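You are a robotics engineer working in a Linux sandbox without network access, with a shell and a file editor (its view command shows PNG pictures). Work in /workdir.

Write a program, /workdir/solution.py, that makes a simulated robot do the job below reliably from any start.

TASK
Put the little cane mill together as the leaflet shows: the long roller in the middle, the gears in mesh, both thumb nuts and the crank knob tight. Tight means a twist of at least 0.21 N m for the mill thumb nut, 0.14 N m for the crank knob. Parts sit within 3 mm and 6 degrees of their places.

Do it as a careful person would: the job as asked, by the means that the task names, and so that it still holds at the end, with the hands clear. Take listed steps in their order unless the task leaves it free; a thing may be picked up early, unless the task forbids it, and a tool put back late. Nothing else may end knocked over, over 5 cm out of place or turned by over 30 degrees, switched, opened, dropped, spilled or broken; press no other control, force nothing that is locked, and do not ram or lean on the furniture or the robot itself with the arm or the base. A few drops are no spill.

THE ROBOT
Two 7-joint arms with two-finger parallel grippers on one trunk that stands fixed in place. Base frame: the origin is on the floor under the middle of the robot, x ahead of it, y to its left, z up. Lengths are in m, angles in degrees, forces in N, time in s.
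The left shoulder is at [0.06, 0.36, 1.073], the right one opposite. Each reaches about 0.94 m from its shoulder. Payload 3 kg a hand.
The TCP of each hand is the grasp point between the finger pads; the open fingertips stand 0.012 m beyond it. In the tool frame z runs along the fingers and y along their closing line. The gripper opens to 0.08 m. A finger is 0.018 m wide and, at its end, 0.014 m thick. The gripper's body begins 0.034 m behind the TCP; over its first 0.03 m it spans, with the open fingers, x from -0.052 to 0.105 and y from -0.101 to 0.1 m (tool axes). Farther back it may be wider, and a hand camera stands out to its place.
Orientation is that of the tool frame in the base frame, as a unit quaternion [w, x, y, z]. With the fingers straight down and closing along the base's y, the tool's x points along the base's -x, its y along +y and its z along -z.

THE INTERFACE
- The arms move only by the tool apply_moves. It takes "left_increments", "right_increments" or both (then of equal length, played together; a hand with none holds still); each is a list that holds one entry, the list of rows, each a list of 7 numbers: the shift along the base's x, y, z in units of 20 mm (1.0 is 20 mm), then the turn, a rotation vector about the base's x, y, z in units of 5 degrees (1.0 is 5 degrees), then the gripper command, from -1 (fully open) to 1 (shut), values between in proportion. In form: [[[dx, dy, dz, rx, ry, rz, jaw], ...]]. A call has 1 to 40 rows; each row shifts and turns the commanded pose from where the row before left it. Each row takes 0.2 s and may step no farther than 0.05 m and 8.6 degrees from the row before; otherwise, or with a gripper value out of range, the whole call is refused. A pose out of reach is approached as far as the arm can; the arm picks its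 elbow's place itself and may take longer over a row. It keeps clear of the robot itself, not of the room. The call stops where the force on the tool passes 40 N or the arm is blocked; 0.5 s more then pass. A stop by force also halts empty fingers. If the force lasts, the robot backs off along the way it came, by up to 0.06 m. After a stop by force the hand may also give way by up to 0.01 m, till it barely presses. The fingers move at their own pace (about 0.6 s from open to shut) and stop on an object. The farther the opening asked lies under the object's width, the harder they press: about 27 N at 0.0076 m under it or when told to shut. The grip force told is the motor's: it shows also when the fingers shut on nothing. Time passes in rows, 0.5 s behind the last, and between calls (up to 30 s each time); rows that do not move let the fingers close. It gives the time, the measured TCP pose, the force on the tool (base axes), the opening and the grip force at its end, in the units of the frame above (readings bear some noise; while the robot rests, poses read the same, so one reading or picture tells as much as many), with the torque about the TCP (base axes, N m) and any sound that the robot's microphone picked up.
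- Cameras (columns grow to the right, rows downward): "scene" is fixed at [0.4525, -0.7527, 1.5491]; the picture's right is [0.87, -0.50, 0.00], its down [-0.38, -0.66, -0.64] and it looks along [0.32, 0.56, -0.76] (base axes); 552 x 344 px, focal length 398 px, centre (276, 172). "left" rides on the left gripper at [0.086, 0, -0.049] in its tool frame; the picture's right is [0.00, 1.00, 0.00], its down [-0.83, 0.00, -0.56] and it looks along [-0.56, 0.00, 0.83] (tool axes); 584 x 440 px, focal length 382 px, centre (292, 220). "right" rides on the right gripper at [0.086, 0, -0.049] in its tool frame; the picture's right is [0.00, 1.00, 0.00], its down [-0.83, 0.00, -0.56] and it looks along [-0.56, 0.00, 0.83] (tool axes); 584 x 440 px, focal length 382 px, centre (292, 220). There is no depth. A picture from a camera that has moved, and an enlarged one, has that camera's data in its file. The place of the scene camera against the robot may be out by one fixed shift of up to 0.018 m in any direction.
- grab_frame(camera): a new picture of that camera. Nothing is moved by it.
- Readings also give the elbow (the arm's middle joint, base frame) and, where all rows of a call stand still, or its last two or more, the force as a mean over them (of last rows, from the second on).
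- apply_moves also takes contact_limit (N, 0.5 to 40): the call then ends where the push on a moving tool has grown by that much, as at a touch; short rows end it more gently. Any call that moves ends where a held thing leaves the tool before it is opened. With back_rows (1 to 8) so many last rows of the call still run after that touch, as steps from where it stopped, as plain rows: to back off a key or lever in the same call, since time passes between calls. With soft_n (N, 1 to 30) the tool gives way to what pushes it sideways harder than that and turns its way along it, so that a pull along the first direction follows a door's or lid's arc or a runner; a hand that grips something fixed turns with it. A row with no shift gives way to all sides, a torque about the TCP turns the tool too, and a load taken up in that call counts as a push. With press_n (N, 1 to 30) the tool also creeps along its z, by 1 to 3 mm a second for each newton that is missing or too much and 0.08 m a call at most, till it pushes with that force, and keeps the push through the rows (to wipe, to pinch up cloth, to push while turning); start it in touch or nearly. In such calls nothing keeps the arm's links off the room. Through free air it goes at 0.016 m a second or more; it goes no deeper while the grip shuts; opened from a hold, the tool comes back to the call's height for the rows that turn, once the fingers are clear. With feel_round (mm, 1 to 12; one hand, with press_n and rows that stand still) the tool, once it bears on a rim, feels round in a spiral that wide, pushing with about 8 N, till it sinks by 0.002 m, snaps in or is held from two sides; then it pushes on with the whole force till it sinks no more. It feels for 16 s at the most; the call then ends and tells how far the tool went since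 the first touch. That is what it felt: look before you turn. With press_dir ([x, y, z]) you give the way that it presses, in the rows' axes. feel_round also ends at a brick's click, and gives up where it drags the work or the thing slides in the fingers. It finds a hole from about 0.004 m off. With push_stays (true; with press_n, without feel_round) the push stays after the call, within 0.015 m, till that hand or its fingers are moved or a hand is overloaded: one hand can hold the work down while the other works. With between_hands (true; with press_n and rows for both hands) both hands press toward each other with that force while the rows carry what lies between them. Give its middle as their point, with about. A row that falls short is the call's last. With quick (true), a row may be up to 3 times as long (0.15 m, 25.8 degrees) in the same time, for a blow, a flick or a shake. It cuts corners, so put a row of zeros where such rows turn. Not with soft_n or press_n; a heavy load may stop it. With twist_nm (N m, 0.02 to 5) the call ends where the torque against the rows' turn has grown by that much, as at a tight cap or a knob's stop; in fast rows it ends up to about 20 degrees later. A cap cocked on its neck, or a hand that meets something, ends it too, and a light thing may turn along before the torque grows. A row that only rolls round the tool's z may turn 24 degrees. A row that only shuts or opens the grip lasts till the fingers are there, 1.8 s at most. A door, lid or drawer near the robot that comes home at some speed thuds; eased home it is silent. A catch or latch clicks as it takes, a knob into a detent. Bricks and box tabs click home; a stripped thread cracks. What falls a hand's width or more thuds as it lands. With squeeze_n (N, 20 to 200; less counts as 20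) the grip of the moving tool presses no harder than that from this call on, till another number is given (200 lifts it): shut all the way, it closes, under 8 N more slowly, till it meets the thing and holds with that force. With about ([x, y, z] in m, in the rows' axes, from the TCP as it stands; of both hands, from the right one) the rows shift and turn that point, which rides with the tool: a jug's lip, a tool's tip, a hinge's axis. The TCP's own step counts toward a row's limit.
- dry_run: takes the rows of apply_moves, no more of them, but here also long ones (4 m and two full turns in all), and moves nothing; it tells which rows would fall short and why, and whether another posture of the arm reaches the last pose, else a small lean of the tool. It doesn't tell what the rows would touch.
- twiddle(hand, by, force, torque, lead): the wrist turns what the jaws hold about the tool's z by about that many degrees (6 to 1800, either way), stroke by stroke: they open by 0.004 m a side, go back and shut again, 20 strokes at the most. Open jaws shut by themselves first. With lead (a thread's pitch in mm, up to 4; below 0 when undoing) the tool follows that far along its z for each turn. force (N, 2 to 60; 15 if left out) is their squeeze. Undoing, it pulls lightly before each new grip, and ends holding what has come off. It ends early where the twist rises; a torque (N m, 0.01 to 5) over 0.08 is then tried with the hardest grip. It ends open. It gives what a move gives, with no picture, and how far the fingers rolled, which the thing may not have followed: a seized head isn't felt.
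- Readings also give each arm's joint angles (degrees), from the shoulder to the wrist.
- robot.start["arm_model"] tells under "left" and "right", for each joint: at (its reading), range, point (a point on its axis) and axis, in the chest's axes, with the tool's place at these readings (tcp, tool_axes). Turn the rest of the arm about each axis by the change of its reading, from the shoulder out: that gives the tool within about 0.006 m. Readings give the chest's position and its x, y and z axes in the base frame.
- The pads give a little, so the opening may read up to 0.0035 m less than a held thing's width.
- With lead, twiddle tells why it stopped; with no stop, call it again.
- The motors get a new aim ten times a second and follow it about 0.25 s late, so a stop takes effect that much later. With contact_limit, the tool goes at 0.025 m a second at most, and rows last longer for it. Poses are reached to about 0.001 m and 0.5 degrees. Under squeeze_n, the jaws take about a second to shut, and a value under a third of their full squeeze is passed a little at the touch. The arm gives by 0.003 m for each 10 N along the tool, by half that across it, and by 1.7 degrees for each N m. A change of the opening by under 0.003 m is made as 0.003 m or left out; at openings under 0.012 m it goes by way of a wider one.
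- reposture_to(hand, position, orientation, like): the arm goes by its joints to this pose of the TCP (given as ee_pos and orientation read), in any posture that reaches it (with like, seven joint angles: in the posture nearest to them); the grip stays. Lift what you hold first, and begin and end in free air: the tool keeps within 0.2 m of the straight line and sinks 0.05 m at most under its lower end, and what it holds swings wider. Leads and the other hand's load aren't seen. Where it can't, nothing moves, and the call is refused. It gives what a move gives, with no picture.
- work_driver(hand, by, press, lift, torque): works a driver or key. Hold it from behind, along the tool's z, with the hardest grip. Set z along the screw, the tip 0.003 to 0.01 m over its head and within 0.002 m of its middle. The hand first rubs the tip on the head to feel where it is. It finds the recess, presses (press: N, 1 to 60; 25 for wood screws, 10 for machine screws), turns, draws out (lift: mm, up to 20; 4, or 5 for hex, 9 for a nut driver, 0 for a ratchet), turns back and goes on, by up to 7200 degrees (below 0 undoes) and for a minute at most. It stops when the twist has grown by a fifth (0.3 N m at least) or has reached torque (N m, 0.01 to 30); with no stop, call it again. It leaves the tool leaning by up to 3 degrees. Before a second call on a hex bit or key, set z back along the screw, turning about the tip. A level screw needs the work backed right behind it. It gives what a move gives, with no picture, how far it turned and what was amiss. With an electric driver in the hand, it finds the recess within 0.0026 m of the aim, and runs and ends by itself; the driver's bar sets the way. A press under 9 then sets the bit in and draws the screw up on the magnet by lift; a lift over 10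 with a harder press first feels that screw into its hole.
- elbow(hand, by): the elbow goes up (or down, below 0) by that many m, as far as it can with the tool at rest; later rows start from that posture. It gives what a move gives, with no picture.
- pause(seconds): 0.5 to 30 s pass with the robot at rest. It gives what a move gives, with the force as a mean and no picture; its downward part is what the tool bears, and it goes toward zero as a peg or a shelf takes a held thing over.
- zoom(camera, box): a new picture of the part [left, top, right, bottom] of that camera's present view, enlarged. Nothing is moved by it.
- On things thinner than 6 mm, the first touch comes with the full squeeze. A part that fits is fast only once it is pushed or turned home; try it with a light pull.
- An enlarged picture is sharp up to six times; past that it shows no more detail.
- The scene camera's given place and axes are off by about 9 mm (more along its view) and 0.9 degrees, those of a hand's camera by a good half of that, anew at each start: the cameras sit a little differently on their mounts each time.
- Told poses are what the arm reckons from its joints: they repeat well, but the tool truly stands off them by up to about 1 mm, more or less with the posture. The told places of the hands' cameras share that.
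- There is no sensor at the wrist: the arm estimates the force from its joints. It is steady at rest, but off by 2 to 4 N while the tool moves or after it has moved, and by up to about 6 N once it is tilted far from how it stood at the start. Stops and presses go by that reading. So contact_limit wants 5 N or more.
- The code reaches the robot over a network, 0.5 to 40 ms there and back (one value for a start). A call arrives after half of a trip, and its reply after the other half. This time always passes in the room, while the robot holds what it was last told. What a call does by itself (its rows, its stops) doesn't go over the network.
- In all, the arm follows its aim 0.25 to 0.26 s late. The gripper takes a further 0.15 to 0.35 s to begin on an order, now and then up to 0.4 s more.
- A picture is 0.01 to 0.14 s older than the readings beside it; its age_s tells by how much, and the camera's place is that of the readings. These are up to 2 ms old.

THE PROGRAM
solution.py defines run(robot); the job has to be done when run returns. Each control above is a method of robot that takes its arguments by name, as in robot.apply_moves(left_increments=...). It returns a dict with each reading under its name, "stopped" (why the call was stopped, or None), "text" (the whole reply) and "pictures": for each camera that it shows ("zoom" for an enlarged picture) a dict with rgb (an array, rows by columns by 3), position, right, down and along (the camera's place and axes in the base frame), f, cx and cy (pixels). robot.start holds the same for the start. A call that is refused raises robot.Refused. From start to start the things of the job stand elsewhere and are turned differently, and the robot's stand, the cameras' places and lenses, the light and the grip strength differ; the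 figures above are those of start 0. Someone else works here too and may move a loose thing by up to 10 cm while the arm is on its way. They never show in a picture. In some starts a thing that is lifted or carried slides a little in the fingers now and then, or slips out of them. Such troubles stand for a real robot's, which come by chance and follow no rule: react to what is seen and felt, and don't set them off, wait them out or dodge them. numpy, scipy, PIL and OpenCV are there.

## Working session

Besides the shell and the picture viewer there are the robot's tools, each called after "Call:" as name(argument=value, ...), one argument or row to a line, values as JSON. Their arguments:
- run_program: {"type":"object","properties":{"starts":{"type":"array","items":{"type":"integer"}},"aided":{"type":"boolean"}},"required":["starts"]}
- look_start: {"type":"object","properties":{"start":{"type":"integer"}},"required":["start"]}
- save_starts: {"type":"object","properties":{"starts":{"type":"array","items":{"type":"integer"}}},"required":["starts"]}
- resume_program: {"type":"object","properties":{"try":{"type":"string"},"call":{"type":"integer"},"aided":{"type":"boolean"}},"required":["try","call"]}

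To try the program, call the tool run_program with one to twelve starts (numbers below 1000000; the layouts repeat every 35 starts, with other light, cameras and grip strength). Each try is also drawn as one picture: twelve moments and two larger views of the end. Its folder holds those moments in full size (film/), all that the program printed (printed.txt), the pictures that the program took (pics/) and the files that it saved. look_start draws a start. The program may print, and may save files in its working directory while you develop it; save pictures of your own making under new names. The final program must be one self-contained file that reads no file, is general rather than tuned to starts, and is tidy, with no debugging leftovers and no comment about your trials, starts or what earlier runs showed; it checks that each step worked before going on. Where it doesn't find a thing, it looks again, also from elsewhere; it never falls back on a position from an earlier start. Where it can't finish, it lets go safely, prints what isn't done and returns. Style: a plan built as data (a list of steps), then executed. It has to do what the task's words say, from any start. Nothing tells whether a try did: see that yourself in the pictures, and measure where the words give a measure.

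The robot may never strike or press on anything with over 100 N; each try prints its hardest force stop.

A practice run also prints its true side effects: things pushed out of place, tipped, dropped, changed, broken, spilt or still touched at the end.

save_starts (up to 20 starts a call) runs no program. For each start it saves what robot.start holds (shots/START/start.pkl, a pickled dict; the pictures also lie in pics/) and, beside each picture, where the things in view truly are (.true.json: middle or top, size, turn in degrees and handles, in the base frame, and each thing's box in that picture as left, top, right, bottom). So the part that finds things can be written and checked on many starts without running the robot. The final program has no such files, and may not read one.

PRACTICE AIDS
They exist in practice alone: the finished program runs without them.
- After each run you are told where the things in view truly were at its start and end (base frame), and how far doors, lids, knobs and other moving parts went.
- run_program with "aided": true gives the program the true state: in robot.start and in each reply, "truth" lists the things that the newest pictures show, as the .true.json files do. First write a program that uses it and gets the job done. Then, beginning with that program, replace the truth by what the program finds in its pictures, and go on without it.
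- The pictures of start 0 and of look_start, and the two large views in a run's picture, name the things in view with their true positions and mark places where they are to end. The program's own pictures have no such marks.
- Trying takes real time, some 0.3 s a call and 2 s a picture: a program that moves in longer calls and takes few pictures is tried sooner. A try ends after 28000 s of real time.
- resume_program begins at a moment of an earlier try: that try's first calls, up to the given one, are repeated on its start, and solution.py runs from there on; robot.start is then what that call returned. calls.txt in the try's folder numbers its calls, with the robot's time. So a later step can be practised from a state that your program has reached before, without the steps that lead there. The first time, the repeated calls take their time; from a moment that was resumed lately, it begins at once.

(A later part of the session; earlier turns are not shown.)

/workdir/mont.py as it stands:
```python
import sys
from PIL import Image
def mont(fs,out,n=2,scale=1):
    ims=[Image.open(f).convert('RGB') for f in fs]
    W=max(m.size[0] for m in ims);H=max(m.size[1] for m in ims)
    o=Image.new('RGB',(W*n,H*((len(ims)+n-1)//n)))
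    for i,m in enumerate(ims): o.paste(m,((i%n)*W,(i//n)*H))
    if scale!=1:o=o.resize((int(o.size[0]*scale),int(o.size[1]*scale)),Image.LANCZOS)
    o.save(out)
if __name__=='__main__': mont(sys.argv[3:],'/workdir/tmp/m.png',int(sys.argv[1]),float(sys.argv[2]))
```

Call:
run_program(
  starts=[65,66,67,68,69,70,71,72,73,75,76,77],
)

```text
start 65: the program ran to its end; ended at 2230 s after 1260 calls; force stops 0; side effects: none; picture: runs/067_start65/film.png
truly, at the start (base frame, m): cane mill base middle [0.745, -0.02, 0.799], turned 8.0 degrees; mill bush middle [0.774, 0.336, 0.743], turned -89.0 degrees; mill bush middle [0.714, 0.335, 0.743], turned -89.0 degrees; short mill roller middle [0.854, 0.337, 0.797], turned -89.0 degrees; mill gear middle [0.644, 0.334, 0.741], turned -89.0 degrees; mill bush middle [0.795, 0.211, 0.743], turned 121.0 degrees; mill bush middle [0.784, 0.262, 0.743], turned 149.0 degrees; long mill roller middle [0.857, 0.167, 0.81], turned -89.0 degrees; mill gear middle [0.646, 0.249, 0.741], turned -89.0 degrees; mill bush middle [0.777, 0.166, 0.743], turned -89.0 degrees; mill bush middle [0.717, 0.165, 0.743], turned -89.0 degrees; short mill roller middle [0.856, 0.252, 0.797], turned -89.0 degrees; mill gear middle [0.647, 0.164, 0.741], turned -89.0 degrees; mill spacer middle [0.851, -0.357, 0.78], turned -92.0 degrees; mill spacer middle [0.849, -0.417, 0.78], turned -92.0 degrees; mill top plate middle [0.726, -0.306, 0.747], turned -92.0 degrees
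truly, at the end (base frame, m): cane mill base middle [0.678, -0.015, 0.799], turned -27.0 degrees; short mill roller middle [0.718, -0.028, 0.814], turned 74.0 degrees; mill gear middle [0.718, -0.028, 0.865], turned 79.0 degrees; mill bush middle [0.645, 0.012, 0.849], turned 83.0 degrees; long mill roller middle [0.682, -0.007, 0.827], turned -67.0 degrees; mill gear middle [0.682, -0.007, 0.865], turned 25.0 degrees; mill bush middle [0.682, -0.007, 0.849], turned -113.0 degrees; short mill roller middle [0.645, 0.013, 0.813], turned 77.0 degrees; mill gear middle [0.645, 0.013, 0.865], turned 82.0 degrees; mill spacer middle [0.592, 0.038, 0.794], turned -55.0 degrees; mill top plate middle [0.682, -0.008, 0.845], turned -27.0 degrees; mill crank middle [0.664, 0.026, 0.904], turned 118.0 degrees; mill thumb nut middle [0.593, 0.038, 0.857], turned -93.0 degrees; crank knob middle [0.682, -0.007, 0.895], turned -124.0 degrees; mill gear tray middle [0.741, -0.307, 0.743], turned -92.0 degrees
The mill is put together.

start 66: the program ran to its end; ended at 2215 s after 1206 calls; force stops 0; side effects: none; picture: runs/067_start66/film.png
truly, at the start (base frame, m): cane mill base middle [0.768, 0.063, 0.799], turned 179.0 degrees; mill bush middle [0.763, 0.444, 0.743], turned -85.0 degrees; mill bush middle [0.703, 0.439, 0.743], turned -85.0 degrees; short mill roller middle [0.843, 0.452, 0.797], turned -85.0 degrees; mill gear middle [0.634, 0.432, 0.741], turned -85.0 degrees; mill bush middle [0.797, 0.371, 0.743], turned 119.0 degrees; mill bush middle [0.747, 0.324, 0.743], turned -46.0 degrees; long mill roller middle [0.858, 0.282, 0.81], turned -85.0 degrees; mill gear middle [0.641, 0.348, 0.741], turned -85.0 degrees; mill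 bush middle [0.779, 0.275, 0.743], turned -85.0 degrees; mill bush middle [0.719, 0.27, 0.743], turned -85.0 degrees; short mill roller middle [0.851, 0.367, 0.797], turned -85.0 degrees; mill gear middle [0.649, 0.263, 0.741], turned -85.0 degrees; mill spacer middle [0.883, -0.24, 0.78], turned -80.0 degrees; mill spacer middle [0.893, -0.299, 0.78], turned -80.0 degrees; mill top plate middle [0.75, -0.218, 0.747], turned -80.0 degrees
truly, at the end (base frame, m): cane mill base middle [0.675, 0.075, 0.799], turned 140.0 degrees; mill bush middle [0.638, 0.096, 0.849], turned -104.0 degrees; short mill roller middle [0.702, 0.041, 0.813], turned 168.0 degrees; mill gear middle [0.669, 0.069, 0.865], turned -63.0 degrees; long mill roller middle [0.67, 0.069, 0.827], turned -154.0 degrees; mill gear middle [0.702, 0.041, 0.865], turned 173.0 degrees; mill bush middle [0.67, 0.069, 0.849], turned -59.0 degrees; short mill roller middle [0.639, 0.096, 0.814], turned 168.0 degrees; mill gear middle [0.639, 0.096, 0.865], turned 173.0 degrees; mill top plate middle [0.67, 0.069, 0.845], turned -40.0 degrees; mill crank middle [0.651, 0.101, 0.904], turned 121.0 degrees; mill thumb nut middle [0.593, 0.133, 0.857], turned -80.0 degrees; mill thumb nut middle [0.747, 0.004, 0.857], turned -106.0 degrees; crank knob middle [0.669, 0.069, 0.895], turned -158.0 degrees; mill roller tray middle [0.746, 0.357, 0.741], turned -85.0 degrees
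fit the bush at +0 mm, 110 mm up: the bush slipped out of the fingers
The mill is put together.

start 67: the program ran to its end; ended at 2275 s after 1207 calls; force stops 0; side effects: none; picture: runs/067_start67/film.png
truly, at the start (base frame, m): cane mill base middle [0.773, -0.032, 0.799], turned -30.0 degrees; mill bush middle [0.767, 0.322, 0.743], turned -91.0 degrees; mill bush middle [0.707, 0.323, 0.743], turned -91.0 degrees; short mill roller middle [0.847, 0.322, 0.797], turned -91.0 degrees; mill gear middle [0.637, 0.324, 0.741], turned -91.0 degrees; mill bush middle [0.779, 0.25, 0.743], turned -66.0 degrees; mill bush middle [0.705, 0.258, 0.743], turned 81.0 degrees; long mill roller middle [0.845, 0.152, 0.81], turned -91.0 degrees; mill gear middle [0.636, 0.239, 0.741], turned -91.0 degrees; mill bush middle [0.786, 0.171, 0.743], turned -10.0 degrees; mill bush middle [0.705, 0.153, 0.743], turned -91.0 degrees; short mill roller middle [0.846, 0.237, 0.797], turned -91.0 degrees; mill gear middle [0.635, 0.154, 0.741], turned -91.0 degrees; mill spacer middle [0.865, -0.362, 0.78], turned -78.0 degrees; mill spacer middle [0.877, -0.421, 0.78], turned -78.0 degrees; mill top plate middle [0.732, -0.343, 0.747], turned -78.0 degrees
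truly, at the end (base frame, m): cane mill base middle [0.669, -0.059, 0.799], turned -2.0 degrees; short mill roller middle [0.712, -0.054, 0.813], turned 123.0 degrees; mill gear middle [0.669, -0.05, 0.865], turned 25.0 degrees; mill bush middle [0.627, -0.048, 0.849], turned -96.0 degrees; mill bush middle [0.669, -0.051, 0.849], turned 20.0 degrees; long mill roller middle [0.669, -0.051, 0.827], turned -67.0 degrees; mill gear middle [0.712, -0.054, 0.865], turned 128.0 degrees; short mill roller middle [0.628, -0.048, 0.814], turned 96.0 degrees; mill gear middle [0.627, -0.048, 0.865], turned -169.0 degrees; mill spacer middle [0.77, -0.056, 0.794], turned -49.0 degrees; mill spacer middle [0.569, -0.046, 0.794], turned -47.0 degrees; mill top plate middle [0.669, -0.051, 0.845], turned -3.0 degrees; mill crank middle [0.652, -0.018, 0.904], turned 118.0 degrees; mill thumb nut middle [0.57, -0.046, 0.857], turned -95.0 degrees; mill thumb nut middle [0.77, -0.055, 0.857], turned -80.0 degrees; crank knob middle [0.669, -0.05, 0.895], turned -124.0 degrees
The mill is put together.

start 68: the program ran to its end; ended at 2052 s after 1080 calls; force stops 0; side effects: none; picture: runs/067_start68/film.png
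truly, at the start (base frame, m): cane mill base middle [0.791, -0.119, 0.799], turned -18.0 degrees; mill bush middle [0.77, 0.251, 0.743], turned -92.0 degrees; mill bush middle [0.71, 0.252, 0.743], turned -92.0 degrees; short mill roller middle [0.849, 0.249, 0.797], turned -92.0 degrees; mill gear middle [0.64, 0.254, 0.741], turned -92.0 degrees; mill bush middle [0.758, 0.128, 0.743], turned -71.0 degrees; mill bush middle [0.759, 0.17, 0.743], turned 91.0 degrees; long mill roller middle [0.845, 0.079, 0.81], turned -92.0 degrees; mill gear middle [0.637, 0.169, 0.741], turned -92.0 degrees; mill bush middle [0.765, 0.081, 0.743], turned -92.0 degrees; mill bush middle [0.705, 0.083, 0.743], turned -92.0 degrees; short mill roller middle [0.847, 0.164, 0.797], turned -92.0 degrees; mill gear middle [0.635, 0.084, 0.741], turned -92.0 degrees; mill spacer middle [0.866, -0.471, 0.78], turned -87.0 degrees; mill spacer middle [0.869, -0.531, 0.78], turned -87.0 degrees; mill top plate middle [0.738, -0.432, 0.747], turned -87.0 degrees
truly, at the end (base frame, m): cane mill base middle [0.676, -0.065, 0.799], turned -3.0 degrees; short mill roller middle [0.719, -0.06, 0.813], turned 123.0 degrees; mill gear middle [0.676, -0.057, 0.865], turned 25.0 degrees; mill bush middle [0.676, -0.057, 0.849], turned 173.0 degrees; mill bush middle [0.634, -0.053, 0.849], turned 109.0 degrees; long mill roller middle [0.676, -0.057, 0.827], turned -65.0 degrees; mill gear middle [0.719, -0.06, 0.865], turned 127.0 degrees; short mill roller middle [0.635, -0.053, 0.814], turned 92.0 degrees; mill gear middle [0.635, -0.053, 0.865], turned -174.0 degrees; mill spacer middle [0.577, -0.051, 0.794], turned -48.0 degrees; mill top plate middle [0.677, -0.057, 0.845], turned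 -4.0 degrees; mill crank middle [0.657, -0.025, 0.904], turned 120.0 degrees; mill thumb nut middle [0.577, -0.051, 0.857], turned -85.0 degrees; crank knob middle [0.676, -0.057, 0.895], turned -123.0 degrees; mill gear tray middle [0.753, -0.431, 0.743], turned -88.0 degrees
The mill is put together.

start 69: the program ran to its end; ended at 2455 s after 1377 calls; force stops 0; side effects: none; picture: runs/067_start69/film.png
truly, at the start (base frame, m): cane mill base middle [0.734, 0.01, 0.799], turned 22.0 degrees; mill bush middle [0.778, 0.38, 0.743], turned -92.0 degrees; mill bush middle [0.718, 0.382, 0.743], turned -92.0 degrees; short mill roller middle [0.858, 0.378, 0.797], turned -92.0 degrees; mill gear middle [0.648, 0.384, 0.741], turned -92.0 degrees; mill bush middle [0.804, 0.336, 0.743], turned -177.0 degrees; mill bush middle [0.71, 0.33, 0.743], turned 80.0 degrees; long mill roller middle [0.853, 0.208, 0.81], turned -92.0 degrees; mill gear middle [0.646, 0.299, 0.741], turned -92.0 degrees; mill bush middle [0.756, 0.209, 0.743], turned 7.0 degrees; mill bush middle [0.713, 0.212, 0.743], turned -92.0 degrees; short mill roller middle [0.856, 0.293, 0.797], turned -92.0 degrees; mill gear middle [0.643, 0.214, 0.741], turned -92.0 degrees; mill spacer middle [0.855, -0.335, 0.78], turned -89.0 degrees; mill spacer middle [0.857, -0.395, 0.78], turned -89.0 degrees; mill top plate middle [0.728, -0.293, 0.747], turned -89.0 degrees
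truly, at the end (base frame, m): cane mill base middle [0.676, -0.059, 0.799], turned 7.0 degrees; mill bush middle [0.633, -0.055, 0.849], turned -120.0 degrees; mill bush middle [0.716, -0.046, 0.849], turned -116.0 degrees; short mill roller middle [0.633, -0.054, 0.813], turned 121.0 degrees; mill gear middle [0.633, -0.054, 0.865], turned 126.0 degrees; long mill roller middle [0.674, -0.05, 0.827], turned -68.0 degrees; mill gear middle [0.716, -0.047, 0.865], turned -151.0 degrees; short mill roller middle [0.716, -0.047, 0.813], turned 114.0 degrees; mill gear middle [0.674, -0.049, 0.865], turned 21.0 degrees; mill spacer middle [0.575, -0.062, 0.794], turned -49.0 degrees; mill spacer middle [0.773, -0.039, 0.794], turned -51.0 degrees; mill top plate middle [0.675, -0.051, 0.845], turned -173.0 degrees; mill crank middle [0.658, -0.017, 0.904], turned 117.0 degrees; mill thumb nut middle [0.575, -0.062, 0.857], turned -104.0 degrees; mill thumb nut middle [0.774, -0.039, 0.857], turned -106.0 degrees; crank knob middle [0.674, -0.049, 0.895], turned -156.0 degrees
fit the bush at +0 mm, 20 mm up: the bush is no longer where it was
fit the top plate at +0 mm, 110 mm up: the top plate is not seen in its seat
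fit the top plate at +0 mm, 110 mm up: the top plate is not seen in its seat
The mill is put together.

start 70: the program ran to its end; ended at 2150 s after 1099 calls; force stops 0; side effects: none; picture: runs/067_start70/film.png
truly, at the start (base frame, m): cane mill base middle [0.77, -0.136, 0.799], turned -85.0 degrees; mill bush middle [0.771, 0.249, 0.743], turned -90.0 degrees; mill bush middle [0.711, 0.249, 0.743], turned -90.0 degrees; short mill roller middle [0.851, 0.249, 0.797], turned -90.0 degrees; mill gear middle [0.641, 0.249, 0.741], turned -90.0 degrees; mill bush middle [0.718, 0.191, 0.743], turned -30.0 degrees; mill bush middle [0.748, 0.121, 0.743], turned -5.0 degrees; long mill roller middle [0.851, 0.079, 0.81], turned -90.0 degrees; mill gear middle [0.641, 0.164, 0.741], turned -90.0 degrees; mill bush middle [0.771, 0.079, 0.743], turned -90.0 degrees; mill bush middle [0.711, 0.079, 0.743], turned -90.0 degrees; short mill roller middle [0.851, 0.164, 0.797], turned -90.0 degrees; mill gear middle [0.641, 0.079, 0.741], turned -90.0 degrees; mill spacer middle [0.867, -0.465, 0.78], turned -90.0 degrees; mill spacer middle [0.867, -0.525, 0.78], turned -90.0 degrees; mill top plate middle [0.74, -0.42, 0.747], turned -90.0 degrees
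truly, at the end (base frame, m): cane mill base middle [0.652, -0.11, 0.799], turned -120.0 degrees; short mill roller middle [0.638, -0.15, 0.814], turned 143.0 degrees; mill gear middle [0.659, -0.114, 0.865], turned -137.0 degrees; long mill roller middle [0.66, -0.115, 0.827], turned -46.0 degrees; mill gear middle [0.682, -0.079, 0.865], turned 55.0 degrees; mill bush middle [0.659, -0.114, 0.849], turned -136.0 degrees; mill bush middle [0.682, -0.079, 0.849], turned -98.0 degrees; short mill roller middle [0.682, -0.079, 0.813], turned 140.0 degrees; mill gear middle [0.638, -0.15, 0.865], turned 148.0 degrees; mill spacer middle [0.609, -0.201, 0.794], turned -67.0 degrees; mill spacer middle [0.71, -0.029, 0.794], turned -45.0 degrees; mill top plate middle [0.66, -0.114, 0.845], turned 59.0 degrees; mill crank middle [0.632, -0.09, 0.904], turned 139.0 degrees; mill thumb nut middle [0.609, -0.201, 0.857], turned -109.0 degrees; mill thumb nut middle [0.71, -0.028, 0.857], turned -95.0 degrees; crank knob middle [0.659, -0.114, 0.895], turned -164.0 degrees
The mill is put together.

start 71: the program ran to its end; ended at 135 s after 103 calls; force stops 0; side effects: none; picture: runs/067_start71/film.png
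truly, at the start (base frame, m): cane mill base middle [0.797, -0.098, 0.799], turned -169.0 degrees; mill bush middle [0.796, 0.276, 0.743], turned -84.0 degrees; mill bush middle [0.736, 0.27, 0.743], turned -84.0 degrees; short mill roller middle [0.876, 0.283, 0.797], turned -84.0 degrees; mill gear middle [0.667, 0.263, 0.741], turned -84.0 degrees; mill bush middle [0.815, 0.227, 0.743], turned 77.0 degrees; mill bush middle [0.757, 0.173, 0.743], turned -9.0 degrees; long mill roller middle [0.892, 0.114, 0.81], turned -84.0 degrees; mill gear middle [0.675, 0.179, 0.741], turned -84.0 degrees; mill bush middle [0.81, 0.123, 0.743], turned 109.0 degrees; mill bush middle [0.753, 0.101, 0.743], turned -84.0 degrees; short mill roller middle [0.884, 0.199, 0.797], turned -84.0 degrees; mill gear middle [0.683, 0.094, 0.741], turned -84.0 degrees; mill spacer middle [0.886, -0.406, 0.78], turned -77.0 degrees; mill spacer middle [0.9, -0.465, 0.78], turned -77.0 degrees; mill top plate middle [0.752, -0.391, 0.747], turned -77.0 degrees
truly, at the end (base frame, m): cane mill base middle [0.797, -0.098, 0.799], turned -169.0 degrees; mill bush middle [0.796, 0.276, 0.743], turned -84.0 degrees; mill bush middle [0.736, 0.27, 0.743], turned -84.0 degrees; short mill roller middle [0.876, 0.283, 0.797], turned -84.0 degrees; mill gear middle [0.667, 0.263, 0.741], turned -84.0 degrees; mill bush middle [0.815, 0.227, 0.743], turned 77.0 degrees; mill bush middle [0.757, 0.173, 0.743], turned -9.0 degrees; long mill roller middle [0.892, 0.114, 0.81], turned -84.0 degrees; mill gear middle [0.675, 0.179, 0.741], turned -84.0 degrees; mill bush middle [0.81, 0.123, 0.743], turned 109.0 degrees; mill bush middle [0.753, 0.101, 0.743], turned -84.0 degrees; short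 mill roller middle [0.884, 0.199, 0.797], turned -84.0 degrees; mill gear middle [0.683, 0.094, 0.741], turned -84.0 degrees; mill spacer middle [0.886, -0.406, 0.78], turned -77.0 degrees; mill spacer middle [0.9, -0.465, 0.78], turned -77.0 degrees; mill top plate middle [0.752, -0.391, 0.747], turned -77.0 degrees
look over the right tray: too few parts on the right tray
look over the right tray: too few parts on the right tray
look over the right tray: too few parts on the right tray
look over the right tray: too few parts on the right tray
look over the right tray: too few parts on the right tray
look over the right tray: too few parts on the right tray
look over the right tray: too few parts on the right tray
Not done: look over the right tray; draw the base within reach; look for what has fallen over; fit the bush at -42 mm, 20 mm up; fit the bush at +0 mm, 20 mm up; fit the bush at +42 mm, 20 mm up; fit the short roller at -42 mm, 22 mm up; fit the short roller at +42 mm, 22 mm up; fit the long roller at +0 mm, 22 mm up; fit the spacer at -100 mm, 18 mm up; fit the spacer at +100 mm, 18 mm up; fit the top plate at +0 mm, 110 mm up; fit the bush at -42 mm, 110 mm up; fit the bush at +42 mm, 110 mm up; fit the bush at +0 mm, 110 mm up; fit the thumb nut at -100 mm, 128 mm up; tighten the thumb nut at -100 mm; fit the thumb nut at +100 mm, 128 mm up; tighten the thumb nut at +100 mm; fit the gear at -42 mm, 128 mm up; fit the gear at +0 mm, 128 mm up; fit the gear at +42 mm, 128 mm up; fit the crank at +0 mm, 142 mm up; fit the crank knob at +0 mm, 162 mm up; tighten the crank knob at +0 mm

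start 72: the program ran to its end; ended at 2241 s after 1209 calls; force stops 0; side effects: none; picture: runs/067_start72/film.png
truly, at the start (base frame, m): cane mill base middle [0.799, -0.103, 0.799], turned -172.0 degrees; mill bush middle [0.778, 0.279, 0.743], turned -91.0 degrees; mill bush middle [0.718, 0.279, 0.743], turned -91.0 degrees; short mill roller middle [0.858, 0.278, 0.797], turned -91.0 degrees; mill gear middle [0.648, 0.28, 0.741], turned -91.0 degrees; mill bush middle [0.775, 0.164, 0.743], turned 145.0 degrees; mill bush middle [0.722, 0.168, 0.743], turned -36.0 degrees; long mill roller middle [0.856, 0.108, 0.81], turned -91.0 degrees; mill gear middle [0.647, 0.195, 0.741], turned -91.0 degrees; mill bush middle [0.791, 0.115, 0.743], turned -101.0 degrees; mill bush middle [0.716, 0.109, 0.743], turned -91.0 degrees; short mill roller middle [0.857, 0.193, 0.797], turned -91.0 degrees; mill gear middle [0.646, 0.11, 0.741], turned -91.0 degrees; mill spacer middle [0.89, -0.395, 0.78], turned -73.0 degrees; mill spacer middle [0.907, -0.452, 0.78], turned -73.0 degrees; mill top plate middle [0.755, -0.389, 0.747], turned -73.0 degrees
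truly, at the end (base frame, m): cane mill base middle [0.676, -0.049, 0.799], turned 151.0 degrees; mill bush middle [0.672, -0.056, 0.849], turned -135.0 degrees; short mill roller middle [0.709, -0.078, 0.813], turned 160.0 degrees; mill gear middle [0.709, -0.078, 0.865], turned 165.0 degrees; mill bush middle [0.636, -0.035, 0.849], turned -13.0 degrees; long mill roller middle [0.672, -0.056, 0.827], turned -151.0 degrees; mill gear middle [0.672, -0.056, 0.865], turned -60.0 degrees; short mill roller middle [0.636, -0.035, 0.814], turned 155.0 degrees; mill gear middle [0.636, -0.035, 0.865], turned 160.0 degrees; mill spacer middle [0.758, -0.105, 0.794], turned -62.0 degrees; mill spacer middle [0.584, -0.007, 0.794], turned -37.0 degrees; mill top plate middle [0.672, -0.056, 0.845], turned -29.0 degrees; mill crank middle [0.652, -0.025, 0.904], turned 124.0 degrees; mill thumb nut middle [0.584, -0.008, 0.857], turned -77.0 degrees; mill thumb nut middle [0.759, -0.105, 0.857], turned -88.0 degrees; crank knob middle [0.672, -0.056, 0.895], turned -153.0 degrees
The mill is put together.

start 73: the program ran to its end; ended at 2300 s after 1243 calls; force stops 0; side effects: none; picture: runs/067_start73/film.png
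truly, at the start (base frame, m): cane mill base middle [0.771, -0.033, 0.799], turned -145.0 degrees; mill bush middle [0.781, 0.329, 0.743], turned -89.0 degrees; mill bush middle [0.721, 0.329, 0.743], turned -89.0 degrees; short mill roller middle [0.861, 0.33, 0.797], turned -89.0 degrees; mill gear middle [0.651, 0.328, 0.741], turned -89.0 degrees; mill bush middle [0.81, 0.214, 0.743], turned 42.0 degrees; mill bush middle [0.715, 0.257, 0.743], turned -56.0 degrees; long mill roller middle [0.863, 0.16, 0.81], turned -89.0 degrees; mill gear middle [0.652, 0.243, 0.741], turned -89.0 degrees; mill bush middle [0.783, 0.159, 0.743], turned -89.0 degrees; mill bush middle [0.723, 0.159, 0.743], turned -89.0 degrees; short mill roller middle [0.862, 0.245, 0.797], turned -89.0 degrees; mill gear middle [0.653, 0.158, 0.741], turned -89.0 degrees; mill spacer middle [0.874, -0.358, 0.78], turned -87.0 degrees; mill spacer middle [0.878, -0.418, 0.78], turned -87.0 degrees; mill top plate middle [0.745, -0.32, 0.747], turned -87.0 degrees
truly, at the end (base frame, m): cane mill base middle [0.661, -0.037, 0.799], turned 177.0 degrees; mill bush middle [0.62, -0.043, 0.849], turned -92.0 degrees; mill bush middle [0.661, -0.046, 0.849], turned -109.0 degrees; short mill roller middle [0.703, -0.049, 0.813], turned 116.0 degrees; mill gear middle [0.62, -0.042, 0.865], turned 178.0 degrees; long mill roller middle [0.661, -0.046, 0.827], turned -56.0 degrees; mill gear middle [0.703, -0.049, 0.865], turned 121.0 degrees; short mill roller middle [0.62, -0.042, 0.813], turned 83.0 degrees; mill gear middle [0.661, -0.046, 0.865], turned 34.0 degrees; mill spacer middle [0.761, -0.051, 0.794], turned -58.0 degrees; mill spacer middle [0.561, -0.039, 0.794], turned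 -55.0 degrees; mill top plate middle [0.661, -0.045, 0.845], turned -3.0 degrees; mill crank middle [0.638, -0.017, 0.904], turned 129.0 degrees; mill thumb nut middle [0.761, -0.051, 0.857], turned -108.0 degrees; mill thumb nut middle [0.561, -0.04, 0.857], turned -89.0 degrees; crank knob middle [0.661, -0.045, 0.895], turned -116.0 degrees
fit the top plate at +0 mm, 110 mm up: the top plate slipped out of the fingers
fit the bush at +42 mm, 110 mm up: the bush slipped out of the fingers
The mill is put together.

start 75: the program ran to its end; ended at 2291 s after 1245 calls; force stops 0; side effects: none; picture: runs/067_start75/film.png
truly, at the start (base frame, m): cane mill base middle [0.821, -0.142, 0.799], turned -93.0 degrees; mill bush middle [0.78, 0.235, 0.743], turned -90.0 degrees; mill bush middle [0.72, 0.235, 0.743], turned -90.0 degrees; short mill roller middle [0.86, 0.235, 0.797], turned -90.0 degrees; mill gear middle [0.65, 0.235, 0.741], turned -90.0 degrees; mill bush middle [0.807, 0.163, 0.743], turned 14.0 degrees; mill bush middle [0.727, 0.173, 0.743], turned 33.0 degrees; long mill roller middle [0.86, 0.065, 0.81], turned -90.0 degrees; mill gear middle [0.65, 0.15, 0.741], turned -90.0 degrees; mill bush middle [0.781, 0.086, 0.743], turned -55.0 degrees; mill bush middle [0.72, 0.065, 0.743], turned -90.0 degrees; short mill roller middle [0.86, 0.15, 0.797], turned -90.0 degrees; mill gear middle [0.65, 0.065, 0.741], turned -90.0 degrees; mill spacer middle [0.878, -0.469, 0.78], turned -86.0 degrees; mill spacer middle [0.882, -0.529, 0.78], turned -86.0 degrees; mill top plate middle [0.749, -0.432, 0.747], turned -86.0 degrees
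truly, at the end (base frame, m): cane mill base middle [0.664, -0.118, 0.799], turned -129.0 degrees; mill bush middle [0.697, -0.091, 0.849], turned -109.0 degrees; short mill roller middle [0.643, -0.156, 0.813], turned 146.0 degrees; mill gear middle [0.643, -0.156, 0.865], turned -118.0 degrees; long mill roller middle [0.67, -0.124, 0.827], turned -65.0 degrees; mill gear middle [0.669, -0.123, 0.865], turned -156.0 degrees; mill bush middle [0.67, -0.123, 0.849], turned -55.0 degrees; short mill roller middle [0.697, -0.092, 0.813], turned 170.0 degrees; mill gear middle [0.697, -0.092, 0.865], turned 85.0 degrees; mill spacer middle [0.607, -0.201, 0.794], turned -52.0 degrees; mill spacer middle [0.733, -0.045, 0.794], turned -52.0 degrees; mill top plate middle [0.671, -0.123, 0.845], turned 51.0 degrees; mill crank middle [0.651, -0.091, 0.904], turned 120.0 degrees; mill thumb nut middle [0.608, -0.201, 0.857], turned -98.0 degrees; mill thumb nut middle [0.733, -0.045, 0.857], turned -119.0 degrees; crank knob middle [0.669, -0.123, 0.895], turned 178.0 degrees
look over the right tray: too few parts on the right tray
look over the right tray: too few parts on the right tray
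look over the right tray: too few parts on the right tray
look over the right tray: too few parts on the right tray
look over the right tray: too few parts on the right tray
look over the right tray: too few parts on the right tray
fit the thumb nut at +100 mm, 128 mm up: the thumb nut slipped out of the fingers
fit the gear at +42 mm, 128 mm up: the gear is no longer where it was
The mill is put together.

start 76: the program ran to its end; ended at 2347 s after 1255 calls; force stops 0; side effects: none; picture: runs/067_start76/film.png
truly, at the start (base frame, m): cane mill base middle [0.818, 0.051, 0.799], turned -172.0 degrees; mill bush middle [0.781, 0.419, 0.743], turned -92.0 degrees; mill bush middle [0.721, 0.421, 0.743], turned -92.0 degrees; short mill roller middle [0.861, 0.417, 0.797], turned -92.0 degrees; mill gear middle [0.651, 0.424, 0.741], turned -92.0 degrees; mill bush middle [0.805, 0.325, 0.743], turned -136.0 degrees; mill bush middle [0.709, 0.371, 0.743], turned 105.0 degrees; long mill roller middle [0.855, 0.247, 0.81], turned -92.0 degrees; mill gear middle [0.648, 0.339, 0.741], turned -92.0 degrees; mill bush middle [0.765, 0.269, 0.743], turned 124.0 degrees; mill bush middle [0.715, 0.251, 0.743], turned -92.0 degrees; short mill roller middle [0.858, 0.332, 0.797], turned -92.0 degrees; mill gear middle [0.645, 0.254, 0.741], turned -92.0 degrees; mill spacer middle [0.853, -0.269, 0.78], turned -93.0 degrees; mill spacer middle [0.849, -0.329, 0.78], turned -93.0 degrees; mill top plate middle [0.729, -0.217, 0.747], turned -93.0 degrees
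truly, at the end (base frame, m): cane mill base middle [0.685, 0.062, 0.799], turned 135.0 degrees; mill bush middle [0.678, 0.056, 0.849], turned 175.0 degrees; short mill roller middle [0.649, 0.086, 0.813], turned 158.0 degrees; mill gear middle [0.708, 0.025, 0.865], turned 166.0 degrees; mill bush middle [0.649, 0.086, 0.849], turned 75.0 degrees; long mill roller middle [0.678, 0.056, 0.827], turned 26.0 degrees; mill gear middle [0.677, 0.056, 0.865], turned -65.0 degrees; short mill roller middle [0.708, 0.025, 0.813], turned 161.0 degrees; mill gear middle [0.649, 0.086, 0.865], turned -107.0 degrees; mill spacer middle [0.75, -0.015, 0.794], turned -119.0 degrees; mill top plate middle [0.679, 0.056, 0.845], turned -44.0 degrees; mill crank middle [0.659, 0.088, 0.904], turned 121.0 degrees; mill thumb nut middle [0.608, 0.126, 0.857], turned -94.0 degrees; mill thumb nut middle [0.75, -0.015, 0.857], turned -110.0 degrees; crank knob middle [0.677, 0.056, 0.895], turned 178.0 degrees
fit the bush at +42 mm, 110 mm up: the bush slipped out of the fingers
fit the gear at +42 mm, 128 mm up: the gear slipped out of the fingers
The mill is put together.

start 77: the program ran to its end; ended at 2136 s after 1147 calls; force stops 0; side effects: none; picture: runs/067_start77/film.png
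truly, at the start (base frame, m): cane mill base middle [0.801, -0.146, 0.799], turned -31.0 degrees; mill bush middle [0.801, 0.241, 0.743], turned -99.0 degrees; mill bush middle [0.742, 0.251, 0.743], turned -99.0 degrees; short mill roller middle [0.88, 0.229, 0.797], turned -99.0 degrees; mill gear middle [0.673, 0.261, 0.741], turned -99.0 degrees; mill bush middle [0.784, 0.136, 0.743], turned -14.0 degrees; mill bush middle [0.777, 0.201, 0.743], turned 117.0 degrees; long mill roller middle [0.854, 0.061, 0.81], turned -99.0 degrees; mill gear middle [0.66, 0.177, 0.741], turned -99.0 degrees; mill bush middle [0.798, 0.082, 0.743], turned -123.0 degrees; mill bush middle [0.716, 0.083, 0.743], turned -99.0 degrees; short mill roller middle [0.867, 0.145, 0.797], turned -99.0 degrees; mill gear middle [0.647, 0.093, 0.741], turned -99.0 degrees; mill spacer middle [0.867, -0.487, 0.78], turned -91.0 degrees; mill spacer middle [0.866, -0.547, 0.78], turned -91.0 degrees; mill top plate middle [0.741, -0.44, 0.747], turned -91.0 degrees
truly, at the end (base frame, m): cane mill base middle [0.669, -0.07, 0.799], turned -1.0 degrees; short mill roller middle [0.712, -0.063, 0.813], turned 99.0 degrees; mill gear middle [0.712, -0.063, 0.865], turned 104.0 degrees; mill bush middle [0.627, -0.06, 0.849], turned 106.0 degrees; long mill roller middle [0.669, -0.062, 0.827], turned -67.0 degrees; mill gear middle [0.627, -0.059, 0.865], turned -169.0 degrees; mill bush middle [0.669, -0.062, 0.849], turned -152.0 degrees; short mill roller middle [0.627, -0.059, 0.813], turned 96.0 degrees; mill gear middle [0.669, -0.062, 0.865], turned 24.0 degrees; mill spacer middle [0.77, -0.064, 0.794], turned -47.0 degrees; mill spacer middle [0.569, -0.059, 0.794], turned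 -47.0 degrees; mill top plate middle [0.67, -0.061, 0.845], turned -1.0 degrees; mill crank middle [0.652, -0.029, 0.904], turned 118.0 degrees; mill thumb nut middle [0.769, -0.064, 0.857], turned -102.0 degrees; mill thumb nut middle [0.569, -0.059, 0.857], turned -79.0 degrees; crank knob middle [0.669, -0.062, 0.895], turned -125.0 degrees
The mill is put together.
```

```bash
cd /workdir; cp solution.py good_067.py; ls runs/067_start71/pics | tr '\n' ' ' | cut -c1-900; echo; ls runs/067_start75/pics | head -60 | tr '\n' ' '; cat offl.py | cut -c1-200 | head -30
```

```text
000_left.json 000_left.png 000_right.json 000_right.png 000_scene.json 000_scene.png 002_left.json 002_left.png 006_left.json 006_left.png 011_left.json 011_left.png 016_left.json 016_left.png 021_left.json 021_left.png 024_left.json 024_left.png 028_left.json 028_left.png 031_left.json 031_left.png 036_left.json 036_left.png 037_zoom.json 037_zoom.png 038_zoom.json 038_zoom.png 039_zoom.json 039_zoom.png 040_zoom.json 040_zoom.png 041_zoom.json 041_zoom.png 042_zoom.json 042_zoom.png 043_zoom.json 043_zoom.png 044_zoom.json 044_zoom.png 045_zoom.json 045_zoom.png 046_zoom.json 046_zoom.png 047_zoom.json 047_zoom.png 048_zoom.json 048_zoom.png 049_zoom.json 049_zoom.png 050_zoom.json 050_zoom.png 051_zoom.json 051_zoom.png 056_right.json 056_right.png 060_right.json 060_right.png 065_right.json 065_right.png 072_right.json 072_right.png 081_right.json 081_right.png 089_right.json 089_rig

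000_left.json 000_left.png 000_right.json 000_right.png 000_scene.json 000_scene.png 003_left.json 003_left.png 008_left.json 008_left.png 013_left.json 013_left.png 018_left.json 018_left.png 023_left.json 023_left.png 028_left.json 028_left.png 030_left.json 030_left.png 035_left.json 035_left.png 040_left.json 040_left.png 041_zoom.json 041_zoom.png 042_zoom.json 042_zoom.png 043_zoom.json 043_zoom.png 044_zoom.json 044_zoom.png 045_zoom.json 045_zoom.png 046_zoom.json 046_zoom.png 047_zoom.json 047_zoom.png 048_zoom.json 048_zoom.png 049_zoom.json 049_zoom.png 050_zoom.json 050_zoom.png 051_zoom.json 051_zoom.png 052_zoom.json 052_zoom.png 053_zoom.json 053_zoom.png 054_zoom.json 054_zoom.png 056_zoom.json 056_zoom.png 062_right.json 062_right.png 066_right.json 066_right.png 075_right.json 075_right.png exec(open('dbg.py').read())
def bench_at(run,step,drop=()):
    class R:
        start=pickle.load(open(f'runs/{run}/start.pkl','rb')); Refused=KeyError
    d=pickle.load(open(f'runs/{run}/s%02d.pkl'%step,'rb')); b=Bench(R)
    T=lambda t:Thing(SH[t[0]],t[1])
    b.trays,b.base=d['trays'],d['base']; b.loose=[T(t) for t in d['loose'] if t[0] not in drop]; b.homes=[T(t) for t in d['homes']]; b.fitted=[T(t) for t in d['fitted']]
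    for n,h in d['hands'].items(): b.hands[n].mount=h['mount']
    return b
Hand.can_reach=lambda s,*a:True; Bench.park=lambda s,h:None
def take(bench,hand,thing,tool,width,swivel=0): print(" take",swivel,hand.name,ps(thing.pose),'tilt %.0f'%(180-lean_of(thing.pose@tool))); bench.forget(thing); bench.now=thing.shape
def set_down(bench,hand,seat,depth): print(' set',ps(seat),depth); bench.loose.append(Thing(bench.now,seat))
def lay(shape,x,y,yaw,pitch,z=TABLE,roll=0):
    p=frame(rotation=turn('z',yaw)@turn('y',pitch)@turn('z',roll)); return Thing(shape,shifted(p,np.array([x,y,z])-[*apply(p,shape.middle)[:2],apply(p,shape.hull)[:,2].min()]))
def table(b,t):
    H=list(any_holds(t)); here=nearby(b.obstacles(t),t.pose); by=collections.defaultdict(list)
    for w,tool in H:
        s=min(setting_down(t.shape,tool,w,True),key=first,default=(None,))[0]
        by[round((180-lean_of(t.pose@tool))/6)*6,None if s is None else round(s)].append(round(min(awkwardness(h,t.pose@tool,w+2*GAP,here) for h in b.hands.values()),1))
    print(t.shape.name,ps(t.pose),len(H),{k:min(v) for k,v in sorted(by.items(),key=lambda kv:kv[0][0])})
def last_fit(run,name,upto):
    r=max([r for r in records(run) if r['things'][0].shape.name==name and r['n']==upto and r['slack'][3]==8],key=lambda r:r['share']); return Thing(SH[name],r['m']@r['things'][0].pose)
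```

```bash
cd /workdir && python3 mont.py 3 0.7 runs/067_start71/pics/056_right.png runs/067_start71/pics/060_right.png runs/067_start71/pics/065_right.png $(ls runs/067_start75/pics/*_right.png | sed -n 2,4p); ls runs/067_start75/pics/*_right.png | head -14 | xargs -n1 basename | tr '\n' ' '; cat dbg.py | cut -c1-200
```

```text
000_right.png 062_right.png 066_right.png 075_right.png 079_right.png 083_right.png 087_right.png 091_right.png 095_right.png 099_right.png 102_right.png 1052_right.png 107_right.png 1098_right.png import glob,pickle,time
exec(''.join(open(f).read() for f in sorted(glob.glob('/workdir/src/[a-y]*_*.py'))))
np.set_printoptions(precision=2,suppress=True,linewidth=150)
def mount(fix): return frame(fix[:3],Rotation.from_rotvec(fix[3:6]).as_matrix())
def ld(run,n):
    p=pickle.load(open(glob.glob(f'/workdir/runs/{run}*')[0]+f'/{n}.pkl','rb'))
    return View(p,mount(np.load('/workdir/fix'+p['hand'][0].upper()+'.npy')))
def over(v,things,others=(),sc=1,txt=None):
    im=cv2.resize(v.rgb,None,fx=sc,fy=sc,interpolation=cv2.INTER_CUBIC)
    if things:
      for u in v.project(v.visible(things,others)[:,:3])*sc: cv2.circle(im,(int(u[0]*16-8),int(u[1]*16-8)),12,(255,0,255),-1,cv2.LINE_AA,4)
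    if txt: cv2.putText(im,txt,(3,16),0,.55,(255,255,0),2)
    return im
def sheet(ims,n=3,sc=1,out='/workdir/tmp/m.png'):
    H=max(i.shape[0] for i in ims);W=max(i.shape[1] for i in ims)
    o=np.zeros((H*((len(ims)+n-1)//n),W*n,3),np.uint8)
    for k,i in enumerate(ims):o[k//n*H:k//n*H+i.shape[0],k%n*W:k%n*W+i.shape[1]]=i
    if sc!=1:o=cv2.resize(o,None,fx=sc,fy=sc,interpolation=cv2.INTER_AREA)
    cv2.imwrite(out,o[...,::-1])
def ps(p): return '[%.1f %.1f %.1f y%.1f l%.1f]'%(*(p[:3,3]*1e3),yaw_of(p),lean_of(p))
import json
from PIL import Image
def pic(path,mount=np.eye(4)):
    j=json.load(open(path.replace('.png','.json')));j['rgb']=np.array(Image.open(path).convert('RGB'));return j
def groups(v,t,G,others=(),win=None):
    """per edge group: n, share, median signed offset in mm (outward from projected axis)"""
    k=v.scale(t.hull)*MM
    for name,E in G:
        e=carried(t.pose,E);e=e[v.shows(e[:,:3])];e=e[v.unhidden(e[:,:3],[t,*others])]
        if len(e)<3: continue
        px,n,off,st=v.crossings(e,win or 1.2*k);o,w=pick_crossings(off,st,np.zeros(len(e)),.7*k)
        c=v.project(apply(t.pose,E[:,:3].mean(0)*[1,1,1] if np.ptp(E[:,2])<1e-6 else np.c_[0*E[:,:2],E[:,2]].mean(0)))
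        sg=np.sign(((px-c)*n).sum(1));o=o*sg/k;ok=w>.2
        print('   %-14s n%3d found %.2f  off %s'%(name,len(e),ok.mean(),np.percentile(o[ok],[15,50,85]).round(2) if ok.any() else ''))
import zlib,os,collections
SH={s.name:s for s in list(globals().values()) if isinstance(s,Shape) and s is not BASE_OUTLINE}
def records(pattern):
    for folder in sorted(glob.glob('/workdir/runs/'+pattern)):
        if not os.path.exists(folder+'/fits.pkl'): continue
        if os.path.exists(folder+'/crc.pkl'): crc=pickle.load(open(folder+'/crc.pkl','rb'))
        else:
            crc={zlib.crc32(np.array(Image.open(p).convert('RGB')).tobytes()):p for p in glob.glob(folder+'/pics/*.png')}; pickle.dump(crc,open(folder+'/crc.pkl','wb'))
        f=open(folder+'/fits.pkl','rb')
        while True:
            try: r=pickle.load(f)
            except Exception: break
            if r['crc'] in crc:
                r['path']=crc[r['crc']]; r['run']=os.path.basename(folder)
                r['things']=[Thing(SH[n],p) for n,p in r['things']]; r['others']=[Thing(SH[n],p) for n,p in r['others']]
                yield r
def view_of(r):
    v=View(pic(r['path'])); v.pose=r['pose']; v.blockers=[Thing(Shape('f',[ring(1,0)],boxes=b/MM),p) for b,p in r['blockers']]; return v
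def refit_rec(r,v=None,move=np.eye(4)):
    return fit(v or view_of(r),[Thing(t.shape,move@t.pose) for t in r['things']],move@r['pivot'],r['slack'],r['span'],r['others'],r['grain'])
```

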